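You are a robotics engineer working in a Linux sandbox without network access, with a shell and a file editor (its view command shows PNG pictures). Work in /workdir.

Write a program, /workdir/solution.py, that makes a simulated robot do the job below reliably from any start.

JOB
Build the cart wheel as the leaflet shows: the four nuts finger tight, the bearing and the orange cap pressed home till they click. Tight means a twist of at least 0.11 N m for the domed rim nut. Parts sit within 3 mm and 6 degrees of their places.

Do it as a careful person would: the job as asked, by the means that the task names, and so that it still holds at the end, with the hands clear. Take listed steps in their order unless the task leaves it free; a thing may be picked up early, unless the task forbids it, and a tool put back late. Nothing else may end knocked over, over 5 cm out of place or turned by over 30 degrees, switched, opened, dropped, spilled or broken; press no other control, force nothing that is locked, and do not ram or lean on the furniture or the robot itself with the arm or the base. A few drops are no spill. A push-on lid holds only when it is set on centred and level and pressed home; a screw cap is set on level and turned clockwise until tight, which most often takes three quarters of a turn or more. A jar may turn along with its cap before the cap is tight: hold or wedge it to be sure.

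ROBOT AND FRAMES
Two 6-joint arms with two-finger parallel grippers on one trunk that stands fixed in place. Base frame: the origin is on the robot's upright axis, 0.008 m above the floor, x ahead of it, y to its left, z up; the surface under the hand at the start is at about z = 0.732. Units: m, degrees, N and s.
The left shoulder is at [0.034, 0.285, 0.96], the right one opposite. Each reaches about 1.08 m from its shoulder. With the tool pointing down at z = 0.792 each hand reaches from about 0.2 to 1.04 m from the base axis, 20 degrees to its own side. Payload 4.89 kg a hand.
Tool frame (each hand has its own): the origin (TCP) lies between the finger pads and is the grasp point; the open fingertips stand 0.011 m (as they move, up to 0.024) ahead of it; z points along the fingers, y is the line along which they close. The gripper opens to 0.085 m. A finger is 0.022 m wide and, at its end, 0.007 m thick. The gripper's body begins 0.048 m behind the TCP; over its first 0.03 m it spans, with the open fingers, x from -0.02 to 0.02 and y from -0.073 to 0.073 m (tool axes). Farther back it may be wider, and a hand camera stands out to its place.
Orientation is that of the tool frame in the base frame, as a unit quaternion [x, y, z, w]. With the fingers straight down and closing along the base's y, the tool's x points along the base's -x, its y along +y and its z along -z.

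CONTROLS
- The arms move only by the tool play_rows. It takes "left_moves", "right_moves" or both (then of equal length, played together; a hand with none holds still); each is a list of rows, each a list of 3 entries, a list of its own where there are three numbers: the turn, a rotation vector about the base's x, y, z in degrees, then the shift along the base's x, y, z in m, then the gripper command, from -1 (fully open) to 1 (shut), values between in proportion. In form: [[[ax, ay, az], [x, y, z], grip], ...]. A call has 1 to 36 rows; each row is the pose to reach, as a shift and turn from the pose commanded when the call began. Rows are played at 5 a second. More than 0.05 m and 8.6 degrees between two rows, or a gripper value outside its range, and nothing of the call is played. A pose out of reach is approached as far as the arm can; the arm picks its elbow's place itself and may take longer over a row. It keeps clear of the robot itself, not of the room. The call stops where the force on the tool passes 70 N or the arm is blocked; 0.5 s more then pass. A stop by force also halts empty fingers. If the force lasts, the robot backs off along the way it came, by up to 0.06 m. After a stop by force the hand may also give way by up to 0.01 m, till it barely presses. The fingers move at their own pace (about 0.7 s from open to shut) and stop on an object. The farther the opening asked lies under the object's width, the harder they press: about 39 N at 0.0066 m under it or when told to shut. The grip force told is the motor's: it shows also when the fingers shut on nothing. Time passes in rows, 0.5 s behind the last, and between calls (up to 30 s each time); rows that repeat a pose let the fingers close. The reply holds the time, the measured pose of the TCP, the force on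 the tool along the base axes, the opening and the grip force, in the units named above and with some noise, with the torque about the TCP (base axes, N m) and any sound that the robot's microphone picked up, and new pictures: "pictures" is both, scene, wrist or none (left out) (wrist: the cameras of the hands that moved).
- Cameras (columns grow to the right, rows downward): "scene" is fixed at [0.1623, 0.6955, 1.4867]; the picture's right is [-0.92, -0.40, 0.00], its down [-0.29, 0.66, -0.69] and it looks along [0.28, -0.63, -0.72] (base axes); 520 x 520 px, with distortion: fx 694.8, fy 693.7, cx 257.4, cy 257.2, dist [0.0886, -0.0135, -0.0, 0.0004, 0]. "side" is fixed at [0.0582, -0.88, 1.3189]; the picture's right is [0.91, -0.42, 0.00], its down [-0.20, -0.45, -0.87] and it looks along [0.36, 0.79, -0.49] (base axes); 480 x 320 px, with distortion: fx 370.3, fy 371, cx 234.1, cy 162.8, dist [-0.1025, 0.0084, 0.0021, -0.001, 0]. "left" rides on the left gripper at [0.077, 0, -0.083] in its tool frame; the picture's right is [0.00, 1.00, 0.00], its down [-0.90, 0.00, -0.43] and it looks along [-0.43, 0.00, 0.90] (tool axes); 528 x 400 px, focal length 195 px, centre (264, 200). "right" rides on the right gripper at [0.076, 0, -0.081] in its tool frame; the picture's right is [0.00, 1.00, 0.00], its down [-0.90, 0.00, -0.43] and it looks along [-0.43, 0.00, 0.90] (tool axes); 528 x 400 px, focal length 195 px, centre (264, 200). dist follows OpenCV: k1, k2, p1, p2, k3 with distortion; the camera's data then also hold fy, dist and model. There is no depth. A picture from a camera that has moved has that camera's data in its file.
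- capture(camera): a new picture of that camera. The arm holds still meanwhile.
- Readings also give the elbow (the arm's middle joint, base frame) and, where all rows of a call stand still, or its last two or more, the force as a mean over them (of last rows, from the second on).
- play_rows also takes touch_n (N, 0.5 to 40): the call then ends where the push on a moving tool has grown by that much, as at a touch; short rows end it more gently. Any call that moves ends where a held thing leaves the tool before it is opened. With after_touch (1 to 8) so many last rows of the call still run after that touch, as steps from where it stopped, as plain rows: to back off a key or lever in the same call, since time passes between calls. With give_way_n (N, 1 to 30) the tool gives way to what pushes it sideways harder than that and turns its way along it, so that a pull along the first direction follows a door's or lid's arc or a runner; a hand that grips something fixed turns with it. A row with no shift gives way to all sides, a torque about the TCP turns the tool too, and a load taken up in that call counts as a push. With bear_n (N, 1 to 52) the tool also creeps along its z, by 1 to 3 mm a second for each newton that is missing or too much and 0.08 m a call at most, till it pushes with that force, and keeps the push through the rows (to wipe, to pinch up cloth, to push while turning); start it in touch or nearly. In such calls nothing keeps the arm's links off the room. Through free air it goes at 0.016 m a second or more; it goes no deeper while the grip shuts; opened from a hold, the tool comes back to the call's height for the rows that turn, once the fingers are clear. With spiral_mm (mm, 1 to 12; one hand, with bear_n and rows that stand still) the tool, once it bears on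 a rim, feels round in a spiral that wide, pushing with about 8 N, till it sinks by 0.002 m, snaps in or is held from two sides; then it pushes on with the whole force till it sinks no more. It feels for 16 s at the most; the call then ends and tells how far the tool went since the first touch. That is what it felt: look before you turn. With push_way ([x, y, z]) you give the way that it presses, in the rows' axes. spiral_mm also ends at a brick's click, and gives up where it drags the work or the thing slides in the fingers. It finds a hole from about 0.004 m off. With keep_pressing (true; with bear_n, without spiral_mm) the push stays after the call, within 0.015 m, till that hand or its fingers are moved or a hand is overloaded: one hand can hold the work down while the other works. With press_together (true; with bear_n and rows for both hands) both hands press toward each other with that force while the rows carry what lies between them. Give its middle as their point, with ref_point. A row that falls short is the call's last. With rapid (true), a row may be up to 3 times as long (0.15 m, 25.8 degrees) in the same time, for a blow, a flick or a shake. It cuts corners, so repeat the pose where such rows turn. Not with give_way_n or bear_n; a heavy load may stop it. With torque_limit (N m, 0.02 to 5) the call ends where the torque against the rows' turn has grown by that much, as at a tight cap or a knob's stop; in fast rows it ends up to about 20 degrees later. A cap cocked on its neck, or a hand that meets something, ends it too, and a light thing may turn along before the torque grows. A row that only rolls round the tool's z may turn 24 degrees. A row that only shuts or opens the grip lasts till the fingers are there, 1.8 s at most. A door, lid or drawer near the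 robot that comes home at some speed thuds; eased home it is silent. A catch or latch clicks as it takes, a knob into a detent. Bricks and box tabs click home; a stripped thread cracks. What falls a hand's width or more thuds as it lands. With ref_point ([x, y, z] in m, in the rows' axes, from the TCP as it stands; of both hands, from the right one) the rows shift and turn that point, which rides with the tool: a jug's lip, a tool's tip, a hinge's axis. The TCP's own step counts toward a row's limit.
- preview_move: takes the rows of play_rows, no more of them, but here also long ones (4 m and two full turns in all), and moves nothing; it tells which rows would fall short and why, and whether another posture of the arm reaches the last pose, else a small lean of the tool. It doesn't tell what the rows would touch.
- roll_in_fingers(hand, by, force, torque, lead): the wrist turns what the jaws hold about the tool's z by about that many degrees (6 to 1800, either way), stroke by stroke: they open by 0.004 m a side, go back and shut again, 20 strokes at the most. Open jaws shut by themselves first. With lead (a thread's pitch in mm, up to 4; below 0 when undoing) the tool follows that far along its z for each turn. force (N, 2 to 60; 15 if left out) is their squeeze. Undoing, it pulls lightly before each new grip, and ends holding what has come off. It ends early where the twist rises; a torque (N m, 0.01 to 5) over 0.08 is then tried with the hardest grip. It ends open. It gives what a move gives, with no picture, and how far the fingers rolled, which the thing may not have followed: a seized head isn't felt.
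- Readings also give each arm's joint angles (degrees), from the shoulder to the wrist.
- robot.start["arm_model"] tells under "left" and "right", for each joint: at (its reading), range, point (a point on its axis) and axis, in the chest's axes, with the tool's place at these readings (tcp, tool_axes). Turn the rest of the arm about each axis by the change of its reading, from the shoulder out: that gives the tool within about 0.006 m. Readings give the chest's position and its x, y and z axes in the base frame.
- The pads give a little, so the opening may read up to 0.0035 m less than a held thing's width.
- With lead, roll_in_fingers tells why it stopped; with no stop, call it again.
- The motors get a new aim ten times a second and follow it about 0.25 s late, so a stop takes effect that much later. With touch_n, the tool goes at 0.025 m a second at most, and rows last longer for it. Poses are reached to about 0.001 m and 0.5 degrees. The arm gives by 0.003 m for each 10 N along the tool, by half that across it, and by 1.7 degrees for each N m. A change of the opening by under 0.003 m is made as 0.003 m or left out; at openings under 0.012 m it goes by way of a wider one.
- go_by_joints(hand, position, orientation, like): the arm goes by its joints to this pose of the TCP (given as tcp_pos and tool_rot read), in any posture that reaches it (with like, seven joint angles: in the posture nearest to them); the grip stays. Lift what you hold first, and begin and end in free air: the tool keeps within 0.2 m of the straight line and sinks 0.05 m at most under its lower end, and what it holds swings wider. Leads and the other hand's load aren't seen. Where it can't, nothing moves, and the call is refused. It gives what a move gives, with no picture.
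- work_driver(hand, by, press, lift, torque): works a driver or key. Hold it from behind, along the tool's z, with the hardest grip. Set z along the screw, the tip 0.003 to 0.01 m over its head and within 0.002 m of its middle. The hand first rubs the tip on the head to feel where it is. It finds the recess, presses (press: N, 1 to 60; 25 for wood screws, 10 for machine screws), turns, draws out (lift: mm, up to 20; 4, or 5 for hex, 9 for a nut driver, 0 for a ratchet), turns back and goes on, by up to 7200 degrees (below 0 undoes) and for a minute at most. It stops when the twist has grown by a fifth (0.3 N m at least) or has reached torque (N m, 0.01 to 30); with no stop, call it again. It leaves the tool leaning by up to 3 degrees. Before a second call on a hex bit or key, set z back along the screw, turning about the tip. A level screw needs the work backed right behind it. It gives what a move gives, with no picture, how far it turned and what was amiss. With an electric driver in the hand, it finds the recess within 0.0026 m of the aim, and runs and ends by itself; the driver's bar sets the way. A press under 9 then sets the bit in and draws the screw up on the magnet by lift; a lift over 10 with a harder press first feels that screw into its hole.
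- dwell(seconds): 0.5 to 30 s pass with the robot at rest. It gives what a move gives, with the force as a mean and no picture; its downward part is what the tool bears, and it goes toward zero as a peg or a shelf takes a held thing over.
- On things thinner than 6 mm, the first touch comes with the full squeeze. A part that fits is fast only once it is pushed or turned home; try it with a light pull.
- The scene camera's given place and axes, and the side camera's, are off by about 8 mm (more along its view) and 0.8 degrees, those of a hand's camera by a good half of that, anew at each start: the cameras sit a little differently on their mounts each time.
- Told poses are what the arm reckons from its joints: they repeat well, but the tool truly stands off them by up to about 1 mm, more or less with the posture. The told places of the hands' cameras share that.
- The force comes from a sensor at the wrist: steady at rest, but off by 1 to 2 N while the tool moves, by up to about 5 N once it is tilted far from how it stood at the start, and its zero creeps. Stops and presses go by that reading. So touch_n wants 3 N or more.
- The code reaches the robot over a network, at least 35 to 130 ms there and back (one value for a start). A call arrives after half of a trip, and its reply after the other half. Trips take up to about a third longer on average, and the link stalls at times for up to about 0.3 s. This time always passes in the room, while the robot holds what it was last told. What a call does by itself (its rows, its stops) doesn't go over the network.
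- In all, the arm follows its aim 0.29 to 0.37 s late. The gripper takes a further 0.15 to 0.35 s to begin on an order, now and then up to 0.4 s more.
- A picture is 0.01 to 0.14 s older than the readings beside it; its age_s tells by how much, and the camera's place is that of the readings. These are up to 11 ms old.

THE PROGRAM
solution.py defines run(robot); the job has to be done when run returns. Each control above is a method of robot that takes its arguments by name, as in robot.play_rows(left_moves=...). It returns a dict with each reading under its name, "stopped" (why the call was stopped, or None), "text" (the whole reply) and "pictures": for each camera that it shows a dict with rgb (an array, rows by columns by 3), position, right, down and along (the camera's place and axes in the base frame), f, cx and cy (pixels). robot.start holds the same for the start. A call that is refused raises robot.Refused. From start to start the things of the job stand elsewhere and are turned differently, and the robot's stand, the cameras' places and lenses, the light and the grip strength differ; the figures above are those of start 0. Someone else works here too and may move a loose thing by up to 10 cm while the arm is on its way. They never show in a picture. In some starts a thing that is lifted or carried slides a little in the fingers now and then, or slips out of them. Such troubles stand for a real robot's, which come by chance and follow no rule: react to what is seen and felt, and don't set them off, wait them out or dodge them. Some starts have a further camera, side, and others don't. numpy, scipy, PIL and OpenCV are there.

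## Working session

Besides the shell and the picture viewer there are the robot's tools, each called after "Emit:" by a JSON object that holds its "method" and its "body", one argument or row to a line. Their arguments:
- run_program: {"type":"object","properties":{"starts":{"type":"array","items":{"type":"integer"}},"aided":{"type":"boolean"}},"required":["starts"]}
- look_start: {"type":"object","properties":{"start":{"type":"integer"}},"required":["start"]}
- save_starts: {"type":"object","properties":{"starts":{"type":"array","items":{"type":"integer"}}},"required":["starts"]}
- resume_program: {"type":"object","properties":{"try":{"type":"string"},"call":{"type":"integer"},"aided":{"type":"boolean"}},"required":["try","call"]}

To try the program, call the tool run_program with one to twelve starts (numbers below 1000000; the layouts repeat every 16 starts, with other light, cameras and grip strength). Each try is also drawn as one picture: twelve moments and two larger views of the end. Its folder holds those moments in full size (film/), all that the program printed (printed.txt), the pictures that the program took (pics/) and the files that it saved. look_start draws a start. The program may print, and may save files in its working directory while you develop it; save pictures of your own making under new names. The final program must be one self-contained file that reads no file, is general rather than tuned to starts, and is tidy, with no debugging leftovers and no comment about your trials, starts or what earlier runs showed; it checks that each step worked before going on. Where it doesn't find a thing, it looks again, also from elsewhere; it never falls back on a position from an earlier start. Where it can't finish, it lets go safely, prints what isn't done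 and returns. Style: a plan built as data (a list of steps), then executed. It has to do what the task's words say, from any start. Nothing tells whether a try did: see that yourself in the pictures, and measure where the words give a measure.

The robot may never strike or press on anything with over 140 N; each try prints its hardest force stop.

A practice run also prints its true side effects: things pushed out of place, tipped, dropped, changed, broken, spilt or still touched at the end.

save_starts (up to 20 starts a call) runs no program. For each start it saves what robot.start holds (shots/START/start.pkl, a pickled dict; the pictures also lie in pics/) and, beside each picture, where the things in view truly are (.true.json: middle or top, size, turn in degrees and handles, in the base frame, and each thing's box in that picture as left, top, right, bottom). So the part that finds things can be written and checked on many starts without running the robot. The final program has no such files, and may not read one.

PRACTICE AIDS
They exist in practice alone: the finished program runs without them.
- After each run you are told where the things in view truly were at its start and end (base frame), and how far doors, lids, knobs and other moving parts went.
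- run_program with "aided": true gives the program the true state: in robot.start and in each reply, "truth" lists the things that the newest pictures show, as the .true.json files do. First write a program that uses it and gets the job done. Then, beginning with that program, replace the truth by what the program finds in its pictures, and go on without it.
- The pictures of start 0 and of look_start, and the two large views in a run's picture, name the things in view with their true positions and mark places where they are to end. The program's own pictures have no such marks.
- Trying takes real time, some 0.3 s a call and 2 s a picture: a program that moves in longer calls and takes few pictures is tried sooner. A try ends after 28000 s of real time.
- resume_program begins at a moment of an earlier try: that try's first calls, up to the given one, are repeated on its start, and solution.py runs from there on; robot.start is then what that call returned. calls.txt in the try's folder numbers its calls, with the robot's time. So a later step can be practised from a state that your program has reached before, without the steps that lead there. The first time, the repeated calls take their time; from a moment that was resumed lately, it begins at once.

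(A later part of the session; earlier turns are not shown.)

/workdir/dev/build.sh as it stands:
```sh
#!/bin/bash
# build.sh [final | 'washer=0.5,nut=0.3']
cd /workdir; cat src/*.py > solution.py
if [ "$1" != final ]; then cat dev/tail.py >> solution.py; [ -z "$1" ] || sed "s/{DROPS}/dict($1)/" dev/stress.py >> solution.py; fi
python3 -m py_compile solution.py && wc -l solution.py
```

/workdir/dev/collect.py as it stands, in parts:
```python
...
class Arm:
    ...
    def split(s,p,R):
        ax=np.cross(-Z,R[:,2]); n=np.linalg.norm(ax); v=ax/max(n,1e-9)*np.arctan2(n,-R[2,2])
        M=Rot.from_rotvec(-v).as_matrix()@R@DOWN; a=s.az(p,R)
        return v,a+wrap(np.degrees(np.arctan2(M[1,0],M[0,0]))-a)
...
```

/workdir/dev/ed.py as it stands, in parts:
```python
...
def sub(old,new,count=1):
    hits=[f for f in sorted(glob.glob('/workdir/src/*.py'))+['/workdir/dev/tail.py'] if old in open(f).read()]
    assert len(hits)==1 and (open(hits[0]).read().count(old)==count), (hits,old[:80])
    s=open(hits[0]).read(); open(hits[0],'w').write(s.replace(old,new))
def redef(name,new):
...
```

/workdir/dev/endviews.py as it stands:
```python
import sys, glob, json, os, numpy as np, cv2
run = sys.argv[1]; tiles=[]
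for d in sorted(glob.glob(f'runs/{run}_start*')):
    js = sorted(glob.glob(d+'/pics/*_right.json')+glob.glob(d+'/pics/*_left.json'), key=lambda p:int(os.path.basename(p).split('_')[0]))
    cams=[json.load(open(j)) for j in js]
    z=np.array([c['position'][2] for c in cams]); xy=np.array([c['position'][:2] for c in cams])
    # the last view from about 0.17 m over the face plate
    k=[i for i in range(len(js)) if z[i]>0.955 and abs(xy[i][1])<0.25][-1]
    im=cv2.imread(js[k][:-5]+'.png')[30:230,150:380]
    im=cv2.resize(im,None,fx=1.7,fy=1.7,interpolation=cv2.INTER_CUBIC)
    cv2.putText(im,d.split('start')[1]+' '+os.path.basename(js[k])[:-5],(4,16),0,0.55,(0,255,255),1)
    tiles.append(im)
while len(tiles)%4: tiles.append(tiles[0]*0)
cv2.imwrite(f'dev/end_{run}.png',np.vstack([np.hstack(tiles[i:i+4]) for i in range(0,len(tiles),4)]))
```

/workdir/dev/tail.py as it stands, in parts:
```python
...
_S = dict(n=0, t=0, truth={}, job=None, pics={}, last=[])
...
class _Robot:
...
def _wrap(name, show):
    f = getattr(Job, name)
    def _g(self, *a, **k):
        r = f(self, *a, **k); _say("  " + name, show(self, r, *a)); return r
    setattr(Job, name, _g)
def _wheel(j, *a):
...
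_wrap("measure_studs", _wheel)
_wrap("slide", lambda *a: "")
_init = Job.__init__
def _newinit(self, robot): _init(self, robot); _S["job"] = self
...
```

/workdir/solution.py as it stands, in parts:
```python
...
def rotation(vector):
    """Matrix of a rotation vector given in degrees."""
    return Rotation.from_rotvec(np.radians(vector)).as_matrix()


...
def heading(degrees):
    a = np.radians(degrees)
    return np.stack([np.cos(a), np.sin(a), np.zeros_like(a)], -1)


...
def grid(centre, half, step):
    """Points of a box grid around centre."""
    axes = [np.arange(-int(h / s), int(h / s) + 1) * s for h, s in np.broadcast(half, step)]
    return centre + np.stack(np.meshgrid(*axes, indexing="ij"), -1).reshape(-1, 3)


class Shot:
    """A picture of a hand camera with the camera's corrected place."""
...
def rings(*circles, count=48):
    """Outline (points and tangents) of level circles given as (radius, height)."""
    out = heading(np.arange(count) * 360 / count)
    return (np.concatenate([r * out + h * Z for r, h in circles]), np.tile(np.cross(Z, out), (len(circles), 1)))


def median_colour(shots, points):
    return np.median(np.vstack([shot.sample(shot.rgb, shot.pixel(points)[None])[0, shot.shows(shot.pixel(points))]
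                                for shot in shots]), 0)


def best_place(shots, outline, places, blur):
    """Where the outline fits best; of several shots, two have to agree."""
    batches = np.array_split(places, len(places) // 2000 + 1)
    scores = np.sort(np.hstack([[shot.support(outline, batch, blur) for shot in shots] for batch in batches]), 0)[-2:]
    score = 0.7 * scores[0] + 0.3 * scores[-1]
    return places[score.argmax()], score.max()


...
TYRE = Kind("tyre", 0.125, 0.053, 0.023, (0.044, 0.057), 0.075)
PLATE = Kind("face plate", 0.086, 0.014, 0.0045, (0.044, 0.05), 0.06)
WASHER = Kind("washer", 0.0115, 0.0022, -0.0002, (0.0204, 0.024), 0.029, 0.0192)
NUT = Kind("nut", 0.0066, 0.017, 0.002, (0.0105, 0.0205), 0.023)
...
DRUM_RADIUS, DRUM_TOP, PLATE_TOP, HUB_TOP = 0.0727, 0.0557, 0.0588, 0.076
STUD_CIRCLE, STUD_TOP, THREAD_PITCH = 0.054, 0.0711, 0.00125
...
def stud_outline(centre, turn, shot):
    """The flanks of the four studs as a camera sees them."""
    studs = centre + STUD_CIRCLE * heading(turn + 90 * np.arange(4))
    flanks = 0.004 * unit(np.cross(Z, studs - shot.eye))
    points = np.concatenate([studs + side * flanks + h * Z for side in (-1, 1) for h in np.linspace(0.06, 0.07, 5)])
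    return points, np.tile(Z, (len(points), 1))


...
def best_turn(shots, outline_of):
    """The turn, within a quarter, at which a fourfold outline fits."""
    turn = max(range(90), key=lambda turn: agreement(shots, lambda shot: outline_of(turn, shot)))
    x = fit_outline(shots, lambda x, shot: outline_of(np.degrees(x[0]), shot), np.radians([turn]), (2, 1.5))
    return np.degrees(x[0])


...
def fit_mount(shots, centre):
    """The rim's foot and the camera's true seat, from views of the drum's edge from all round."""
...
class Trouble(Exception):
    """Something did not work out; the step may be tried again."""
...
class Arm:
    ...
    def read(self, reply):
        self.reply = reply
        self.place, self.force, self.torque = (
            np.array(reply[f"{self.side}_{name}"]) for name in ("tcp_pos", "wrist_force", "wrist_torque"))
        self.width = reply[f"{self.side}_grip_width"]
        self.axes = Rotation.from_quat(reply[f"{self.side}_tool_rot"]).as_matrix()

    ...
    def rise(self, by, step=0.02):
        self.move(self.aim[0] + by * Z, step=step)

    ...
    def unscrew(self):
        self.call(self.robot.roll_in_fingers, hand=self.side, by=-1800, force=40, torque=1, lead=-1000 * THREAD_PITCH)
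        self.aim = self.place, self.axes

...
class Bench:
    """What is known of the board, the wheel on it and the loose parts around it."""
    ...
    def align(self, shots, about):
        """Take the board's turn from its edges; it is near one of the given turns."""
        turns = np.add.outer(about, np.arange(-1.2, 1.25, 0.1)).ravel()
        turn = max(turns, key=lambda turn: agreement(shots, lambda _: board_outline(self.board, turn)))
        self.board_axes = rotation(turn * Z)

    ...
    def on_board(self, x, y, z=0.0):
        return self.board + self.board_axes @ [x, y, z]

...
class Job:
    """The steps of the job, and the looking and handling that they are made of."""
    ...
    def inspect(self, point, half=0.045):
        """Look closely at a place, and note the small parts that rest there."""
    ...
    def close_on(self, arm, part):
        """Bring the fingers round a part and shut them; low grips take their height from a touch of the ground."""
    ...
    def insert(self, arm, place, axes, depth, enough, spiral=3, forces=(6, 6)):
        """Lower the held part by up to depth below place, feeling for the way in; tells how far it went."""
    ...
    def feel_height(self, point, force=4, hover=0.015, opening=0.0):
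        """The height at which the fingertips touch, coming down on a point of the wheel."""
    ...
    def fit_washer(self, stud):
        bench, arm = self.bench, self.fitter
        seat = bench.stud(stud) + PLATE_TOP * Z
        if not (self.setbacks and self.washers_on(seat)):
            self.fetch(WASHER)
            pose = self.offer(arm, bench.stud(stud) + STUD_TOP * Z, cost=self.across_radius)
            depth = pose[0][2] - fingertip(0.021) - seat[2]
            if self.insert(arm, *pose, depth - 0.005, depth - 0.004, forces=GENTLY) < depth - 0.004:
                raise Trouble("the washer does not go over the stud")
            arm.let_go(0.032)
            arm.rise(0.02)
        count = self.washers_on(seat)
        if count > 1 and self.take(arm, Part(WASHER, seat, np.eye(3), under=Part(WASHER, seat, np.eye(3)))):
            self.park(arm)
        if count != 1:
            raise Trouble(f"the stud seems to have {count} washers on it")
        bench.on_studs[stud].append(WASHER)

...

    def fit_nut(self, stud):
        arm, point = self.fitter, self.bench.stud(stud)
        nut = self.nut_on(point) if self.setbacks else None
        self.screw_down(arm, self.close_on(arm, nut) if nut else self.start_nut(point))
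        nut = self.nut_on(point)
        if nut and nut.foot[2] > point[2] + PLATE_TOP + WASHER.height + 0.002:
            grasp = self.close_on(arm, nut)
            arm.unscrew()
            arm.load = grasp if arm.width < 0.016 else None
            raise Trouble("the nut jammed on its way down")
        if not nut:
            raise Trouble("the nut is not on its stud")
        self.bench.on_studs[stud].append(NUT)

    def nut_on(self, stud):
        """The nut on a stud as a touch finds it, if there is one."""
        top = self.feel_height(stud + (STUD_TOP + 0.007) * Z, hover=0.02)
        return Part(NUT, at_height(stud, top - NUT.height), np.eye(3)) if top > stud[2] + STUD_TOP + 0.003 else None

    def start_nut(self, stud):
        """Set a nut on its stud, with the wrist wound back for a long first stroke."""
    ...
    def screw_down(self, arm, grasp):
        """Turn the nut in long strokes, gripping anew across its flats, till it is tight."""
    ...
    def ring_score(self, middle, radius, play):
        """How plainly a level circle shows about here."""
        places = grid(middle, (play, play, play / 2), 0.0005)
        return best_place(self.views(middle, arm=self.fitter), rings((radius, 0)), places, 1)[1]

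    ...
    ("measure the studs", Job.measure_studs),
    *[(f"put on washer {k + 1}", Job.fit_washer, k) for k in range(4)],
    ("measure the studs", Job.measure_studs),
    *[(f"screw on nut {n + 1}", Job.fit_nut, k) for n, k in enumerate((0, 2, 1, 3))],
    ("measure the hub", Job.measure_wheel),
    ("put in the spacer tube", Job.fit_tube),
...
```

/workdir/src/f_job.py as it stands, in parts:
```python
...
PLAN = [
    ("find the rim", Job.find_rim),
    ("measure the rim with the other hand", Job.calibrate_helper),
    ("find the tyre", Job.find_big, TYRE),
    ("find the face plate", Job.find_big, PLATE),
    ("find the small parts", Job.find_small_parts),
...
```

```bash
cd /workdir; cat > dev/p1.py <<'E'
import sys; sys.path.insert(0,'/workdir/dev')
from ed import *
redef('washers_on','''
    def washer_shows(self, seat):
        return self.ring_score(seat + (WASHER.height + 0.001) * Z, WASHER.radius, 0.002) > 0.4

    def washers_on(self, seat):
        """How many washers are on a stud: the camera tells whether there is one, the fingers feel how high they lie."""
        if not self.washer_shows(seat):
            return 0
        top = self.feel_height(seat + WASHER.height * Z, opening=0.014)
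        if top < seat[2] + 1.25 * WASHER.height:
            return 1
        plate = self.feel_height(self.bench.centre + rotation(45 * Z) @ (seat - self.bench.centre))
        return 2 if top > plate + 1.5 * WASHER.height else 1

    def washer_stays(self, stud):
        """Whether a stud still has its washer; one that has come off is looked for nearby."""
        kinds, seat = self.bench.on_studs[stud], self.bench.stud(stud) + PLATE_TOP * Z
        if WASHER in kinds and not any(self.washer_shows(seat) for _ in range(2)):
            kinds.remove(WASHER)
            self.inspect(seat)
        return WASHER in kinds

    def check_washers(self):
        """Put back any washer that has come off its stud while the others went on."""
        for stud in range(4):
            if not self.washer_stays(stud):
                self.fit_washer(stud)
                raise Trouble("a washer had come off its stud")
''')
redef('fit_nut','''
    def fit_nut(self, stud):
        arm, point = self.fitter, self.bench.stud(stud)
        nut = self.nut_on(point) if self.setbacks else None
        if not nut and WASHER not in self.bench.on_studs[stud]:
            self.fit_washer(stud)
        self.screw_down(arm, self.close_on(arm, nut) if nut else self.start_nut(point))
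        nut = self.nut_on(point)
        if not nut:
            raise Trouble("the nut is not on its stud")
        gap = nut.foot[2] - point[2] - PLATE_TOP - WASHER.height
        if gap > 0.002 or gap < -0.0007 and not self.washer_stays(stud):
            grasp = self.close_on(arm, nut)
            arm.unscrew()
            arm.load = grasp if arm.width < 0.016 else None
            raise Trouble("the nut does not bear on a washer")
        self.bench.on_studs[stud].append(NUT)
''')
sub('''for k in range(4)],
    ("measure the studs", Job.measure_studs),
    *[(f"screw''','''for k in range(4)],
    ("check the washers", Job.check_washers),
    ("measure the studs", Job.measure_studs),
    *[(f"screw''')
sub('''_wrap("slide", lambda *a: "")''','''_wrap("slide", lambda *a: "")
_wrap("ring_score", lambda j, r, *a: f"{r:.2f}")''')
E
python3 dev/p1.py; dev/build.sh final; cp solution.py dev/final_cand.py
python3 - <<'E'
import glob,numpy as np,re
v=[]
for f in glob.glob('/workdir/runs/0[45]*_start*/log.txt'):
    L=open(f).read().split('\n')
    for a,b in zip(L,L[1:]):
        if 'feel_height' in b and '<' not in b:
            x=float(b.split()[-1])
            if 74.5<x<81: v.append((x,f))
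    
# only those in fit_nut
v=[]
for f in glob.glob('/workdir/runs/0[45]*_start*/log.txt'):
    step=''
    for l in open(f):
        if 'STEP' in l: step=l.split()[3]
        if step=='fit_nut' and re.search(r'  feel_height [\d.]+$',l): v.append(float(l.split()[-1]))
v=np.array(v); v=v[v>74]; print(len(v),np.percentile(v,[0,1,5,25,50,75,95,99,100]))
E
cat runs/065_start5003/pics/013_right.json; grep -n "class Shot" -A16 src/b_vision.py; for r in 5003 5010; do sed -n 195,320p runs/065_start$r/calls.txt | awk '{printf "%s %.1f%s| ", $1,$2-p,($4=="preview_move"?"P":""); p=$2}'; echo; echo; done
```

```text
1715 solution.py
167 [75.5   75.6   77.3   77.4   77.5   77.6   77.8   78.684 80.6  ]
{"position": [0.4608, 0.0024, 0.9629], "right": [0.9998, -0.018, -0.0022], "down": [-0.0153, -0.9023, 0.431], "along": [-0.0097, -0.4309, -0.9024], "f": 195.1, "cx": 264.0, "cy": 200.0, "age_s": 0.097}3:class Shot:
4-    """A picture of a hand camera with the camera's corrected place."""
5-
6-    FREE_ROWS = 218
7-    TONES = np.float32([[1 / 3, -1, 2], [1 / 3, -1, -2], [1 / 3, 2, 0]])
8-
9-    def __init__(self, picture, mount, wood=None):
10-        self.rgb = cv2.GaussianBlur(np.float32(picture["rgb"]), (0, 0), 0.6)
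11-        self.tone = np.log(self.rgb + 20) @ self.TONES
12-        self.f = picture["f"]
13-        self.middle = np.array([picture["cx"], picture["cy"]]) - 0.5
14-        self.told_eye = np.array(picture["position"], float)
15-        self.told_axes = rotation(rotvec(np.array([picture[k] for k in ("right", "down", "along")]).T))
16-        self.fields = {}
17-        self.wood = wood
18-        self.remount(mount)
19-
195 311.9P| 196 2.5| 197 1.7| 198 1.7| 199 0.6P| 200 2.7| 201 1.7| 202 1.7| 203 2.3P| 204 1.7| 205 1.7| 206 2.3| 207 2.1| 208 1.3| 209 0.1P| 210 3.7| 211 2.1| 212 2.1| 213 1.3| 214 1.3| 215 0.2P| 216 1.9| 217 1.7| 218 1.7| 219 0.6P| 220 2.3| 221 1.7| 222 1.7| 223 1.3P| 224 3.5| 225 1.9| 226 2.1| 227 1.3| 228 1.3| 229 0.0P| 230 3.9| 231 2.2| 232 17.3| 233 1.5| 234 1.0| 235 0.2P| 236 2.1| 237 1.7| 238 1.7| 239 2.2| 240 2.2| 241 0.2P| 242 2.7| 243 1.7| 244 1.7| 245 1.3P| 246 2.1| 247 1.9| 248 2.1| 249 1.3| 250 1.3| 251 0.0P| 252 3.1| 253 2.1| 254 1.3| 255 1.3| 256 1.1| 257 0.2P| 258 1.9| 259 1.7| 260 1.7| 261 3.3| 262 2.3| 263 0.2P| 264 2.5| 265 1.7| 266 1.7| 267 1.3P| 268 2.2| 269 1.9| 270 2.1| 271 1.1| 272 1.3| 273 0.1P| 274 3.6| 275 1.9| 276 4.5| 277 16.9| 278 1.3| 279 1.1| 280 0.2P| 281 2.0| 282 1.8| 283 1.7| 284 2.1| 285 2.3| 286 0.1P| 287 2.1| 288 1.7| 289 1.7| 290 1.5P| 291 1.9| 292 1.9| 293 2.1| 294 1.5| 295 1.2| 296 0.1P| 297 3.5| 298 2.1| 299 1.3| 300 1.3| 301 1.1| 302 0.1P| 303 2.1| 304 1.7| 305 1.7| 306 2.0| 307 2.2| 308 0.1P| 309 2.1| 310 1.7| 311 1.7| 312 0.6P| 313 2.1| 314 1.7| 315 1.7| 316 1.0P| 317 1.9| 318 1.7| 319 2.8| 320 0.9| 

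195 318.0| 196 0.1P| 197 3.8| 198 2.1| 199 1.3| 200 1.3| 201 1.1| 202 0.2P| 203 2.0| 204 1.7| 205 1.7| 206 2.2| 207 2.3| 208 0.2P| 209 2.4| 210 1.7| 211 1.7| 212 1.3P| 213 2.1| 214 1.9| 215 2.0| 216 1.3| 217 1.3| 218 0.1P| 219 3.0| 220 2.0| 221 4.8| 222 1.7| 223 1.1| 224 0.2P| 225 2.0| 226 1.7| 227 1.7| 228 0.6P| 229 1.9| 230 1.7| 231 1.7| 232 3.3| 233 2.2| 234 0.2P| 235 2.1| 236 1.7| 237 1.7| 238 2.1| 239 2.3| 240 0.2P| 241 2.1| 242 1.7| 243 1.7| 244 0.8P| 245 1.4| 246 1.3P| 247 2.1| 248 1.7| 249 1.7| 250 1.3P| 251 2.3| 252 1.8| 253 2.1| 254 2.3| 255 1.3| 256 0.1P| 257 3.5| 258 2.0| 259 3.5| 260 1.3| 261 1.2| 262 0.2P| 263 2.1| 264 1.7| 265 1.7| 266 2.1| 267 2.2| 268 0.2P| 269 2.0| 270 1.9| 271 1.7| 272 1.5P| 273 1.8| 274 1.9| 275 2.1| 276 1.5| 277 1.2| 278 0.1P| 279 3.5| 280 1.7| 281 8.5| 282 1.3| 283 1.1| 284 0.1P| 285 2.1| 286 1.7| 287 1.7| 288 1.9| 289 2.3| 290 0.2P| 291 2.0| 292 1.7| 293 1.7| 294 0.6P| 295 2.1| 296 1.7| 297 1.7| 298 0.5P| 299 1.5| 300 1.2P| 301 2.7| 302 1.7| 303 1.7| 304 1.2P| 305 2.3| 306 1.7| 307 2.9| 308 0.9| 309 1.3| 310 1.3| 311 0.1P| 312 3.5| 313 2.5| 314 1.9| 315 1.3| 316 1.1| 317 0.1P| 318 2.9| 319 1.7| 320 1.7| 
```

```bash
cd /workdir; sed -i 's/gap < -0.0007 and/gap < -0.001 and/' src/f_job.py; dev/build.sh final; cp solution.py dev/final_cand.py
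grep -l "  feel_height 75\.[56]$" runs/0[45]*_start*/log.txt | head
cat > dev/harness.py <<'E'
import sys,json,glob,numpy as np
sys.path.insert(0,'/workdir/dev')
from PIL import Image
import final_cand as S
def shots(run,ns,mount,wood=None):
    out=[]
    for n in ns:
        f=f'/workdir/runs/{run}/pics/{n:03d}_right'
        p=json.load(open(f+'.json')); p['rgb']=np.array(Image.open(f+'.png').convert('RGB')); out.append(S.Shot(p,mount,wood))
    return out
for run,plan in (('065_start5003','[("m",Job.measure_studs),("n",Job.fit_nut,0),("h",Job.hands_clear)]'),('065_start5010','[("m",Job.measure_studs),("c",Job.check_washers),("h",Job.hands_clear)]')):
    z=np.zeros(6)
    sh=shots(run,[5,6,7,9,10],z)
    c=S.best_place(sh,S.RIM_OUTLINE,S.grid(np.array([0.63,0,0.752]),(0.32,0.34,0.025),(0.005,0.005,0.008)),2)[0]
    sh=shots(run,[13,15,17,20,22,24,27],z)
    c,m=S.fit_mount(sh,c); wood=S.median_colour(sh,c+S.rings((0.11,0),(0.14,0))[0])
    b=S.Bench(c); b.stud_turn=S.best_turn(sh,lambda t,s:S.stud_outline(c,t,s))
    q=b.stud_turn-45+np.array([-90,0,90]); b.align(sh,q[S.heading(q)@c>0])
    print(run,c,b.stud_turn,b.stud(0))
    open(f'/workdir/dev/h_{run[-4:]}.py','w').write(f'''
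def _setup(job):
    arm = job.right; job.busy = arm
    b = job.bench = Bench(np.array({c.tolist()})); b.stud_turn = {float(b.stud_turn)}; b.board_axes = np.array({b.board_axes.tolist()})
    arm.mount, arm.wood = np.array({m.tolist()}), np.array({np.array(wood).tolist()}, np.float32)
    b.fitted = [TYRE, PLATE]; b.on_studs = [[WASHER] for _ in range(4)]
    b.centre[2] = job.feel_height(b.on_board(0, -STUD_CIRCLE, PLATE_TOP)) - PLATE_TOP
    arm.rise(0.03)
Job._setup = _setup
PLAN[:] = [("s", _setup)] + {plan}
TRIES = 5
''')
E
python3 dev/harness.py; dev/build.sh; cat dev/h_5003.py >> solution.py
```

```text
1715 solution.py
runs/040_start148/log.txt
runs/050_start162/log.txt
065_start5003 [ 0.46739341 -0.03986448  0.75384515] 50.57227727534888 [0.50168904 0.00184655 0.75384515]
065_start5010 [ 0.53626314 -0.07402434  0.75047041] 46.31747563287393 [ 0.57355888 -0.03497274  0.75047041]
1799 solution.py
```

Emit:
{"method": "resume_program", "body": {
  "try": "065_start5003",
  "call": 311
}}

```text
start 5003: the program ran to its end; ended at 544 s after 3 calls; force stops 0; side effects: none; picture: runs/066_start5003/film.png
truly, at the start (base frame, m): flat-free tyre middle [0.395, 0.259, 0.78], turned -1.0 degrees; rim face plate middle [0.553, -0.278, 0.761], turned -64.0 degrees; bearing spacer tube middle [0.342, -0.391, 0.775], turned -157.0 degrees; rim washer middle [0.33, 0.052, 0.764], turned -84.0 degrees; rim washer middle [0.336, -0.01, 0.764], turned -84.0 degrees; rim washer middle [0.342, -0.071, 0.764], turned -84.0 degrees; rim washer middle [0.348, -0.133, 0.764], turned -84.0 degrees; wheel bearing middle [0.653, -0.493, 0.748], turned -131.0 degrees; hub dust cap middle [0.496, -0.493, 0.748], turned -82.0 degrees; domed rim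 nut middle [0.393, -0.178, 0.76], turned 173.0 degrees; domed rim nut middle [0.596, -0.432, 0.76], turned -176.0 degrees; domed rim nut middle [0.338, -0.172, 0.76], turned 28.0 degrees; domed rim nut middle [0.419, -0.341, 0.76], turned -69.0 degrees; wheel rim middle [0.468, -0.04, 0.792], turned -84.0 degrees; cart wheel kit board middle [0.468, -0.04, 0.758], turned -84.0 degrees; cart wheel leaflet middle [0.802, -0.041, 0.874], turned -72.0 degrees
truly, at the end (base frame, m): flat-free tyre middle [0.468, -0.04, 0.783], turned -64.0 degrees; rim face plate middle [0.468, -0.04, 0.817], turned -86.0 degrees; bearing spacer tube middle [0.343, -0.391, 0.775], turned -157.0 degrees; rim washer middle [0.432, -0.081, 0.814], turned -24.0 degrees; rim washer middle [0.427, -0.006, 0.814], turned -91.0 degrees; rim washer middle [0.497, 0.017, 0.814], turned -93.0 degrees; rim washer middle [0.509, -0.075, 0.814], turned -160.0 degrees; wheel bearing middle [0.653, -0.493, 0.748], turned -131.0 degrees; hub dust cap middle [0.496, -0.493, 0.748], turned -82.0 degrees; domed rim nut middle [0.396, -0.228, 0.76], turned 174.0 degrees; domed rim nut middle [0.596, -0.432, 0.76], turned -176.0 degrees; domed rim nut middle [0.338, -0.172, 0.76], turned 28.0 degrees; domed rim nut middle [0.419, -0.341, 0.76], turned -69.0 degrees; wheel rim middle [0.467, -0.04, 0.792], turned -86.0 degrees; cart wheel kit board middle [0.468, -0.04, 0.758], turned -84.0 degrees; cart wheel leaflet middle [0.802, -0.041, 0.874], turned -72.0 degrees
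CRASH
```

```bash
cd /workdir; cp dev/final_cand.py solution.py; d=$(ls -d runs/066* | tail -1); grep -v "^ *[0-9]* *[0-9.]*      " $d/log.txt | cut -c1-200 | tail -90
```

```text
   0    0.0 STEP _setup
   2  542.4   feel_height 58.5
   3  543.5 STEP _g
   3  543.5 CRASH Traceback (most recent call last):
  File "solution.py", line 1798, in run
    try: _run(_Robot(robot)); _say("END", f"cpu={time.process_time():.0f}"); print(*_S.get("tr", []))
  File "solution.py", line 1711, in run
    if not carry_out(job, *step):
  File "solution.py", line 1792, in carry_out
    job.recover(); getattr(Job, name)(job, *arguments); return True
AttributeError: type object 'Job' has no attribute '_g'
```

```bash
cd /workdir; sed -i 's/^    setattr(Job, name, _g)/    _g.__name__ = name; setattr(Job, name, _g)/' dev/tail.py; dev/build.sh; sed 's/("n",Job.fit_nut,0),("h",Job.hands_clear)/("c",Job.check_washers)/' dev/h_5003.py >> solution.py; tail -3 solution.py
```

```text
1799 solution.py
Job._setup = _setup
PLAN[:] = [("s", _setup)] + [("m",Job.measure_studs),("c",Job.check_washers)]
TRIES = 5
```

Emit:
{"method": "resume_program", "body": {
  "try": "065_start5003",
  "call": 311
}}

```text
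start 5003: the program ran to its end; ended at 2046 s after 969 calls; force stops 0; side effects: none; picture: runs/067_start5003/film.png
truly, at the start (base frame, m): flat-free tyre middle [0.395, 0.259, 0.78], turned -1.0 degrees; rim face plate middle [0.553, -0.278, 0.761], turned -64.0 degrees; bearing spacer tube middle [0.342, -0.391, 0.775], turned -157.0 degrees; rim washer middle [0.33, 0.052, 0.764], turned -84.0 degrees; rim washer middle [0.336, -0.01, 0.764], turned -84.0 degrees; rim washer middle [0.342, -0.071, 0.764], turned -84.0 degrees; rim washer middle [0.348, -0.133, 0.764], turned -84.0 degrees; wheel bearing middle [0.653, -0.493, 0.748], turned -131.0 degrees; hub dust cap middle [0.496, -0.493, 0.748], turned -82.0 degrees; domed rim nut middle [0.393, -0.178, 0.76], turned 173.0 degrees; domed rim nut middle [0.596, -0.432, 0.76], turned -176.0 degrees; domed rim nut middle [0.338, -0.172, 0.76], turned 28.0 degrees; domed rim nut middle [0.419, -0.341, 0.76], turned -69.0 degrees; wheel rim middle [0.468, -0.04, 0.792], turned -84.0 degrees; cart wheel kit board middle [0.468, -0.04, 0.758], turned -84.0 degrees; cart wheel leaflet middle [0.802, -0.041, 0.874], turned -72.0 degrees
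truly, at the end (base frame, m): flat-free tyre middle [0.468, -0.04, 0.783], turned -64.0 degrees; rim face plate middle [0.468, -0.04, 0.817], turned -86.0 degrees; bearing spacer tube middle [0.343, -0.391, 0.775], turned -157.0 degrees; rim washer middle [0.433, -0.081, 0.814], turned -24.0 degrees; rim washer middle [0.427, -0.005, 0.814], turned -91.0 degrees; rim washer middle [0.364, 0.159, 0.755], turned 165.0 degrees; rim washer middle [0.509, -0.075, 0.814], turned -160.0 degrees; wheel bearing middle [0.653, -0.493, 0.748], turned -131.0 degrees; hub dust cap middle [0.496, -0.493, 0.748], turned -82.0 degrees; domed rim nut middle [0.396, -0.228, 0.76], turned 174.0 degrees; domed rim nut middle [0.596, -0.432, 0.76], turned -176.0 degrees; domed rim nut middle [0.338, -0.172, 0.76], turned 28.0 degrees; domed rim nut middle [0.419, -0.341, 0.76], turned -69.0 degrees
Not done: c
223:washer does not come upright into ; 435:washer does not come upright into ; 631:washer does not come upright into ; 832:washer does not come upright into ; 962:washer slipped out of fingers;
```

```bash
cd /workdir; cp dev/final_cand.py solution.py; d=$(ls -d runs/06* | tail -1); echo $d; grep -v "^ *[0-9]* *[0-9.]*      " $d/log.txt | cut -c1-200 | tail -90
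```

```text
runs/067_start5003
 607 1485.5   choose_grasp rough=True lean=45 roll=15 open=29
 614 1497.3   take False 29.1
 614 1497.3   survey <washer [-37. 210.   0.] 0.96>
 618 1503.2   inspect <washer [-37. 210.   0.] lean=0 s=0.95>
 619 1503.2   choose_grasp rough=True lean=45 roll=-22 open=29
 625 1513.5   take True 21.3
 631 1524.3 TROUBLE check_washers the washer does not come upright into the hand
 631 1524.3 STEP check_washers
 639 1536.6   ring_score 0.01
 639 1536.6   survey <washer [-30. 240.   0.] 0.00>
 643 1542.3   inspect <washer [-30. 240.   0.] lean=0 s=0.95>
 644 1542.3   choose_grasp rough=True lean=45 roll=-2 open=29
 650 1552.8   take True 21.3
 656 1563.2   survey <washer [-30. 240.   0.] 0.00>
 660 1569.3   inspect <washer [-30. 240.   0.] lean=0 s=0.97>
 661 1569.3   choose_grasp rough=True lean=45 roll=60 open=29
 667 1580.0   take True 21.3
 674 1590.8   survey <washer [-60. 210.   0.] 0.00>
 678 1596.8   inspect <washer [-60. 210.   0.] lean=0 s=0.92>
 679 1596.8   choose_grasp rough=True lean=45 roll=34 open=29
 685 1607.1   take True 21.3
 691 1617.4   survey <washer [-60. 180.   0.] 0.00>
 695 1623.7   inspect <washer [-60. 180.   0.] lean=0 s=0.96>
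 696 1623.7   choose_grasp rough=True lean=45 roll=-60 open=29
 702 1634.4   take True 21.3
 708 1644.2   survey <washer [-90. 180.   0.] 0.00>
 712 1650.4   inspect <washer [-90. 180.   0.] lean=0 s=0.97>
 715 1650.4   choose_grasp rough=True lean=55 roll=-2 open=29
 721 1660.7   take True 21.3
 728 1671.0   survey <washer [-90. 180.   0.] 0.00>
 732 1676.8   inspect <washer [-90. 180.   0.] lean=0 s=0.95>
 734 1676.8   choose_grasp rough=True lean=45 roll=118 open=29
 743 1691.3   take False 29.7
 743 1691.3   survey <washer [-90. 180.   0.] 0.95>
 747 1697.4   inspect <washer [-90. 180.   0.] lean=0 s=0.97>
 748 1697.4   choose_grasp rough=True lean=45 roll=6 open=29
 755 1714.2   take False 29.1
 755 1714.2   survey <washer [-90. 180.   0.] 0.97>
 759 1720.0   inspect <washer [-90. 180.   0.] lean=0 s=0.95>
 760 1720.0   choose_grasp rough=True lean=45 roll=13 open=29
 767 1730.9   take False 29.7
 767 1730.9   survey <washer [-90. 180.   0.] 0.95>
 771 1736.8   inspect <washer [-91. 178.   0.] lean=0 s=0.96>
 772 1736.8   choose_grasp rough=True lean=45 roll=-25 open=29
 780 1749.0   take False 29.7
 780 1749.0   survey <washer [-91. 178.   0.] 0.96>
 784 1754.9   inspect <washer [-86. 181.   0.] lean=0 s=0.97>
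 785 1754.9   choose_grasp rough=True lean=45 roll=-68 open=29
 792 1767.2   take True 21.3
 798 1777.3   survey <washer [-90. 210.   0.] 0.00>
 802 1783.2   inspect <washer [-90. 210.   0.] lean=0 s=0.96>
 803 1783.2   choose_grasp rough=True lean=45 roll=-13 open=29
 809 1793.8   take True 21.3
 815 1804.6   survey <washer [-120.  210.    0.] 0.00>
 819 1810.4   inspect <washer [-120.  211.    0.] lean=0 s=0.96>
 820 1810.4   choose_grasp rough=True lean=45 roll=5 open=29
 826 1821.4   take True 21.3
 832 1832.2 TROUBLE check_washers the washer does not come upright into the hand
 832 1832.2 STEP check_washers
 840 1844.2   ring_score 0.05
 840 1844.2   survey <washer [-120.  210.    0.] 0.00>
 844 1850.1   inspect <washer [-120.  210.    0.] lean=0 s=0.97>
 845 1850.1   choose_grasp rough=True lean=45 roll=26 open=29
 851 1860.9   take True 21.3
 857 1871.9   survey <washer [-120.  180.    0.] 0.00>
 861 1877.9   inspect <washer [-121.  180.    0.] lean=0 s=0.95>
 862 1877.9   choose_grasp rough=True lean=45 roll=-53 open=29
 868 1888.6   take True 21.3
 875 1899.1   survey <washer [-120.  150.    0.] 0.00>
 879 1905.2   inspect <washer [-120.  150.    0.] lean=0 s=0.97>
 881 1905.2   choose_grasp rough=True lean=45 roll=6 open=29
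 887 1915.5   take True 21.3
 893 1925.5   survey <washer [-120.  180.    0.] 0.00>
 897 1931.4   inspect <washer [-120.  180.    0.] lean=0 s=0.97>
 898 1931.4   choose_grasp rough=True lean=45 roll=40 open=29
 904 1942.2   take True 21.3
 911 1952.6   survey <washer [-120.  180.    0.] 0.00>
 915 1958.8   inspect <washer [-120.  180.    0.] lean=0 s=0.95>
 917 1958.8   choose_grasp rough=True lean=45 roll=-140 open=29
 923 1970.2   take True 21.3
 929 1980.2   survey <washer [-120.  210.    0.] 0.00>
 933 1986.3   inspect <washer [-120.  209.    0.] lean=0 s=0.96>
 934 1986.3   choose_grasp rough=True lean=45 roll=-142 open=29
 940 1996.7   take True 21.3
 949 2007.5   survey <washer [-90. 210.   0.] 0.00>
 953 2013.3   inspect <washer [-90. 209.   0.] lean=0 s=0.97>
 954 2013.3   choose_grasp rough=True lean=45 roll=-152 open=29
 960 2023.6   take True 21.3
 962 2031.7 TROUBLE check_washers the washer slipped out of the fingers
 969 2045.8 END cpu=35
```

```bash
cd /workdir; grep -v "^ *[0-9]* *[0-9.]*      " runs/067_start5003/log.txt | cut -c1-150 | head -18; dev/build.sh; sed -e 's/("n",Job.fit_nut,0),("h",Job.hands_clear)/("c",Job.check_washers),("m",Job.measure_studs),("n",Job.fit_nut,0)/' -e 's/^    arm.rise(0.03)/    arm.rise(0.03); z = b.centre[2]\n    b.pegs = [np.array([x - 0.0004, y, z]) for x, y in ((0.33, 0.052), (0.336, -0.01), (0.342, -0.071), (0.348, -0.133))]\n    b.loose = [Part(NUT, np.array([x, y, z]), rotation(a * Z), True) for x, y, a in ((0.396, -0.228, 174.), (0.338, -0.172, 28.))]/' dev/h_5003.py >> solution.py; cat >> solution.py <<E
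_pr = _Robot.play_rows
def _capped(s, **k):
    if _S["n"] > 185 or $(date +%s) + 1200 < time.time() < $(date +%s) + 9000: raise RuntimeError("cap reached")
    return _pr(s, **k)
_Robot.play_rows = _capped
E
python3 -m py_compile solution.py && tail -22 solution.py | cut -c1-170
```

```text
   0    0.0 STEP _setup
   2  542.4   feel_height 58.5
   3  543.5 STEP measure_studs
   7  549.4   measure_studs [467.4 -40.6 753.6] 49.6 
   7  549.4 STEP check_washers
  11  555.2   ring_score -0.03
  15  560.5   ring_score -0.01
  19  565.8   inspect <washer [34. 53. 59.] lean=0 s=0.94>
  19  565.8   survey <washer [34. 53. 59.] 0.94>
  23  571.5   inspect <washer [35. 53. 59.] lean=0 s=0.95>
  24  571.5   choose_grasp rough=True lean=45 roll=64 open=29
  29  581.1   take True 21.3
  35  591.4   survey <washer [ 60. 180.   0.] 0.00>
  39  597.4   inspect <washer [ 60. 180.   0.] lean=0 s=0.94>
  40  597.4   choose_grasp rough=True lean=45 roll=58 open=29
  46  607.9   take True 21.3
  52  618.1   survey <washer [ 60. 180.   0.] 0.00>
  56  624.2   inspect <washer [ 60. 180.   0.] lean=0 s=0.95>
1799 solution.py
_run = run
def run(robot):
    try: _run(_Robot(robot)); _say("END", f"cpu={time.process_time():.0f}"); print(*_S.get("tr", []))
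    except Exception: _say("CRASH", traceback.format_exc()[-700:]); print("CRASH")

def _setup(job):
    arm = job.right; job.busy = arm
    b = job.bench = Bench(np.array([0.46739340578563066, -0.039864475798142694, 0.7538451546341963])); b.stud_turn = 50.57227727534888; b.board_axes = np.array([[0.995274
    arm.mount, arm.wood = np.array([-0.00021109209762149765, 0.0026915352018503954, 0.011107701539141616, 0.003549346545461463, 0.014907048228284633, -0.00171597577944142
    b.fitted = [TYRE, PLATE]; b.on_studs = [[WASHER] for _ in range(4)]
    b.centre[2] = job.feel_height(b.on_board(0, -STUD_CIRCLE, PLATE_TOP)) - PLATE_TOP
    arm.rise(0.03); z = b.centre[2]
    b.pegs = [np.array([x - 0.0004, y, z]) for x, y in ((0.33, 0.052), (0.336, -0.01), (0.342, -0.071), (0.348, -0.133))]
    b.loose = [Part(NUT, np.array([x, y, z]), rotation(a * Z), True) for x, y, a in ((0.396, -0.228, 174.), (0.338, -0.172, 28.))]
Job._setup = _setup
PLAN[:] = [("s", _setup)] + [("m",Job.measure_studs),("c",Job.check_washers),("m",Job.measure_studs),("n",Job.fit_nut,0)]
TRIES = 5
_pr = _Robot.play_rows
def _capped(s, **k):
    if _S["n"] > 185 or 1799148696 + 1200 < time.time() < 1799148696 + 9000: raise RuntimeError("cap reached")
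    return _pr(s, **k)
_Robot.play_rows = _capped
```

Emit:
{"method": "resume_program", "body": {
  "try": "065_start5003",
  "call": 311
}}

```text
start 5003: the program ran to its end; ended at 813 s after 148 calls; force stops 0; side effects: wh nut is still touched; picture: runs/068_start5003/film.png
truly, at the start (base frame, m): flat-free tyre middle [0.395, 0.259, 0.78], turned -1.0 degrees; rim face plate middle [0.553, -0.278, 0.761], turned -64.0 degrees; bearing spacer tube middle [0.342, -0.391, 0.775], turned -157.0 degrees; rim washer middle [0.33, 0.052, 0.764], turned -84.0 degrees; rim washer middle [0.336, -0.01, 0.764], turned -84.0 degrees; rim washer middle [0.342, -0.071, 0.764], turned -84.0 degrees; rim washer middle [0.348, -0.133, 0.764], turned -84.0 degrees; wheel bearing middle [0.653, -0.493, 0.748], turned -131.0 degrees; hub dust cap middle [0.496, -0.493, 0.748], turned -82.0 degrees; domed rim nut middle [0.393, -0.178, 0.76], turned 173.0 degrees; domed rim nut middle [0.596, -0.432, 0.76], turned -176.0 degrees; domed rim nut middle [0.338, -0.172, 0.76], turned 28.0 degrees; domed rim nut middle [0.419, -0.341, 0.76], turned -69.0 degrees; wheel rim middle [0.468, -0.04, 0.792], turned -84.0 degrees; cart wheel kit board middle [0.468, -0.04, 0.758], turned -84.0 degrees; cart wheel leaflet middle [0.802, -0.041, 0.874], turned -72.0 degrees
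truly, at the end (base frame, m): flat-free tyre middle [0.468, -0.041, 0.783], turned -64.0 degrees; rim face plate middle [0.468, -0.041, 0.817], turned -86.0 degrees; bearing spacer tube middle [0.343, -0.391, 0.775], turned -157.0 degrees; rim washer middle [0.432, -0.081, 0.814], turned -24.0 degrees; rim washer middle [0.427, -0.006, 0.814], turned -91.0 degrees; rim washer middle [0.503, 0.0, 0.814], turned -152.0 degrees; rim washer middle [0.509, -0.075, 0.814], turned -160.0 degrees; wheel bearing middle [0.653, -0.493, 0.748], turned -131.0 degrees; hub dust cap middle [0.496, -0.493, 0.748], turned -82.0 degrees; domed rim nut middle [0.396, -0.228, 0.76], turned 174.0 degrees; domed rim nut middle [0.596, -0.432, 0.76], turned -176.0 degrees; domed rim nut middle [0.503, 0.0, 0.823], turned 61.0 degrees; domed rim nut middle [0.419, -0.341, 0.76], turned -69.0 degrees; wheel rim middle [0.468, -0.041, 0.792], turned -86.0 degrees; cart wheel kit board middle [0.468, -0.04, 0.758], turned -84.0 degrees; cart wheel leaflet middle [0.802, -0.041, 0.874], turned -72.0 degrees
The wheel is built.
57:a washer had come off its stud;
```

```bash
cd /workdir; cp dev/final_cand.py solution.py; d=$(ls -d runs/06* | tail -1); echo $d; grep -v "^ *[0-9]* *[0-9.]*      " $d/log.txt | cut -c1-160 | tail -80; grep -c "_say\|_LOG\|open(" solution.py; python3 -m pyflakes solution.py 2>&1 | head -5; diff dev/final_065.py solution.py
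```

```text
runs/068_start5003
   0    0.0 STEP _setup
   2  542.2   feel_height 58.6
   3  543.3 STEP measure_studs
   7  549.1   measure_studs [467.5 -40.5 753.7] 49.4 
   7  549.1 STEP check_washers
  11  554.8   ring_score -0.04
  15  560.1   ring_score -0.02
  19  565.4   inspect <washer [35. 53. 59.] lean=0 s=0.94>
  19  565.4   survey <nut lying [ -89. -180.    0.] 0.00> <nut lying [-142. -119.    0.] 0.00> <washer [35. 53. 59.] 0.94>
  23  571.0   inspect <washer [35. 53. 59.] lean=0 s=0.95>
  24  571.0   choose_grasp rough=True lean=45 roll=64 open=29
  29  580.3   take True 21.3
  35  589.5   survey <washer [-128.  105.    9.] 0.00>
  39  595.3   inspect <washer [-128.  105.    9.] lean=0 s=0.87>
  40  595.3   choose_grasp rough=False lean=0 roll=65 open=29
  45  605.3   take True 21.3
  49  612.2   insert 7.0 of 4.2
  55  620.2   ring_score 0.92
  57  624.3   feel_height 60.9
  57  624.3 TROUBLE check_washers a washer had come off its stud
  57  624.3 STEP check_washers
  65  635.8   ring_score 0.91
  69  641.3   ring_score 0.92
  73  646.8   ring_score 0.88
  77  652.1   ring_score 0.92
  77  652.1 STEP measure_studs
  81  657.4   measure_studs [467.4 -40.4 753.7] 49.5 
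  81  657.4 STEP fit_nut 0
  81  657.4   survey 
  85  664.0   inspect <nut lying [-142. -120.    0.] lean=0 s=0.96>
  86  664.0   choose_grasp rough=False lean=6 roll=101 open=24
  92  676.4   take True 14.8
  98  689.4   survey <nut [ -30. -240.    0.] 0.00>
 102  695.9   inspect <nut [ -32. -250.    0.] lean=0 s=0.85>
 103  695.9   choose_grasp rough=False lean=0 roll=-29 open=23
 109  706.7   take True 12.9
 113  733.0   insert 3.3 of 7.0
 148  812.7   feel_height 77.6
 148  812.7 END cpu=9
0
python3.13: No module named pyflakes
1516a1517,1519
>     def washer_shows(self, seat):
>         return self.ring_score(seat + (WASHER.height + 0.001) * Z, WASHER.radius, 0.002) > 0.4
> 
1519c1522
<         if self.ring_score(seat + (WASHER.height + 0.001) * Z, WASHER.radius, 0.002) < 0.4:
---
>         if not self.washer_shows(seat):
1526a1530,1544
>     def washer_stays(self, stud):
>         """Whether a stud still has its washer; one that has come off is looked for nearby."""
>         kinds, seat = self.bench.on_studs[stud], self.bench.stud(stud) + PLATE_TOP * Z
>         if WASHER in kinds and not any(self.washer_shows(seat) for _ in range(2)):
>             kinds.remove(WASHER)
>             self.inspect(seat)
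>         return WASHER in kinds
> 
>     def check_washers(self):
>         """Put back any washer that has come off its stud while the others went on."""
>         for stud in range(4):
>             if not self.washer_stays(stud):
>                 self.fit_washer(stud)
>                 raise Trouble("a washer had come off its stud")
> 
1529a1548,1549
>         if not nut and WASHER not in self.bench.on_studs[stud]:
>             self.fit_washer(stud)
1532c1552,1555
<         if nut and nut.foot[2] > point[2] + PLATE_TOP + WASHER.height + 0.002:
---
>         if not nut:
>             raise Trouble("the nut is not on its stud")
>         gap = nut.foot[2] - point[2] - PLATE_TOP - WASHER.height
>         if gap > 0.002 or gap < -0.001 and not self.washer_stays(stud):
1536,1538c1559
<             raise Trouble("the nut jammed on its way down")
<         if not nut:
<             raise Trouble("the nut is not on its stud")
---
>             raise Trouble("the nut does not bear on a washer")
1662a1684
>     ("check the washers", Job.check_washers),
```

```bash
cd /workdir; dev/build.sh final; cmp solution.py dev/final_cand.py && python3 -c "import solution; print([p[0] for p in solution.PLAN])"; timeout 60 python3 dev/endviews.py 065
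```

```text
1715 solution.py
['find the rim', 'measure the rim with the other hand', 'find the tyre', 'find the face plate', 'find the small parts', 'make room for the tyre', 'put the tyre on the rim', 'put on the face plate', 'measure the studs', 'put on washer 1', 'put on washer 2', 'put on washer 3', 'put on washer 4', 'check the washers', 'measure the studs', 'screw on nut 1', 'screw on nut 2', 'screw on nut 3', 'screw on nut 4', 'measure the hub', 'put in the spacer tube', 'press in the bearing', 'press on the cap', 'take the hands clear']
```

View /workdir/dev/end_065.png

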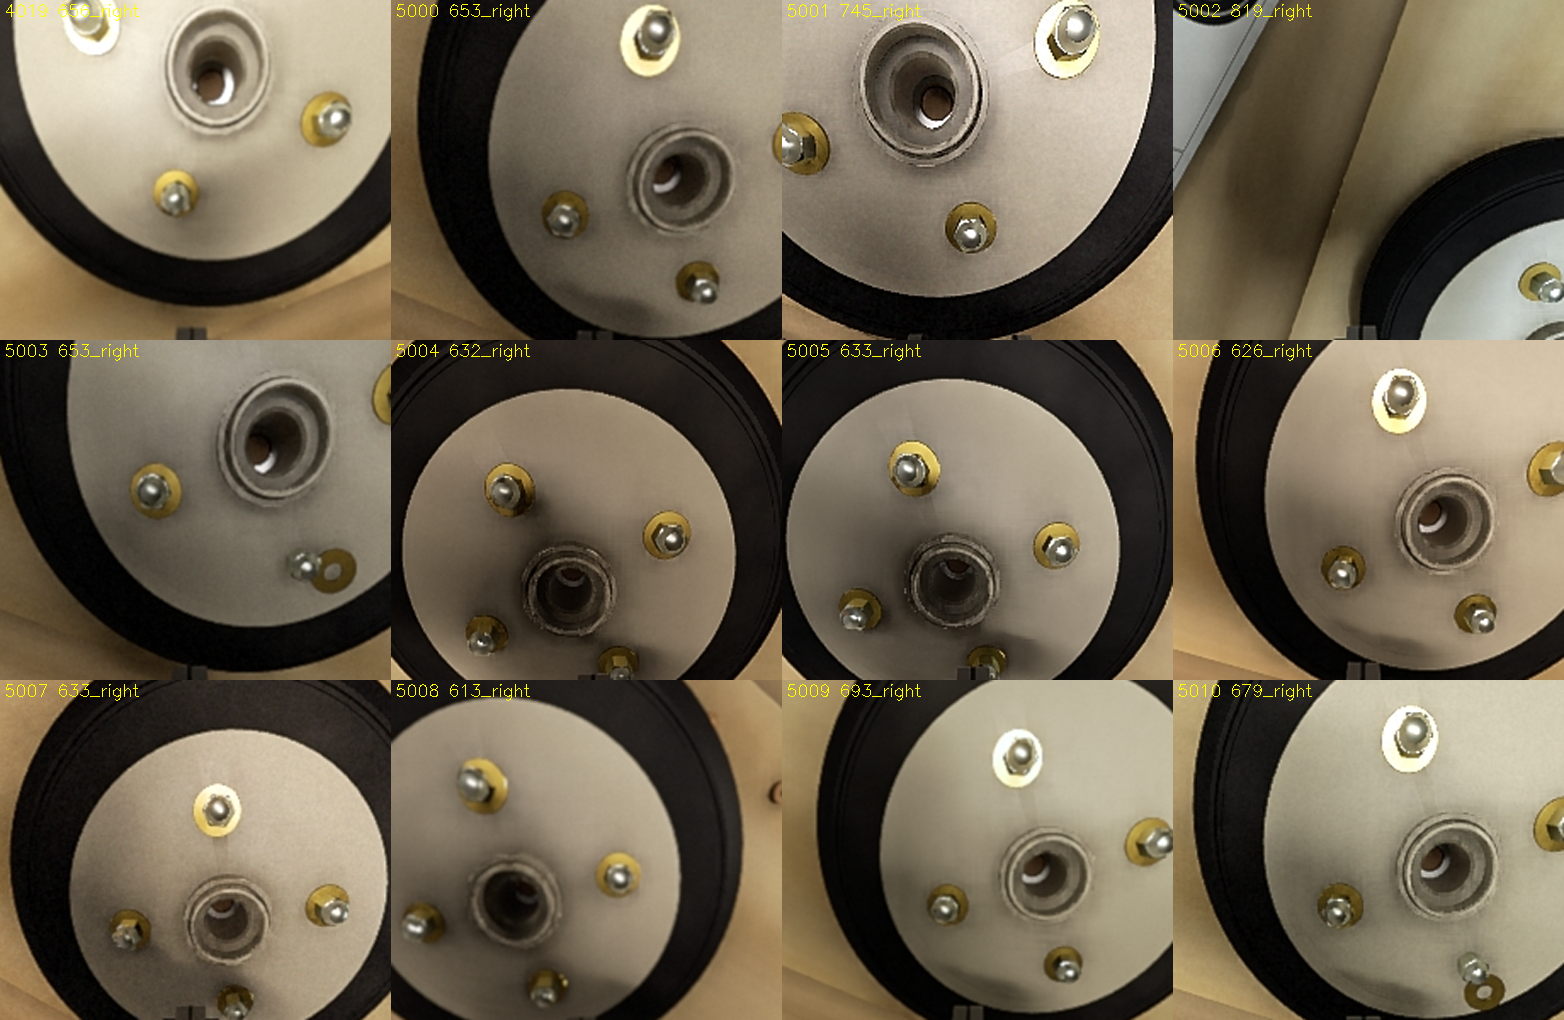

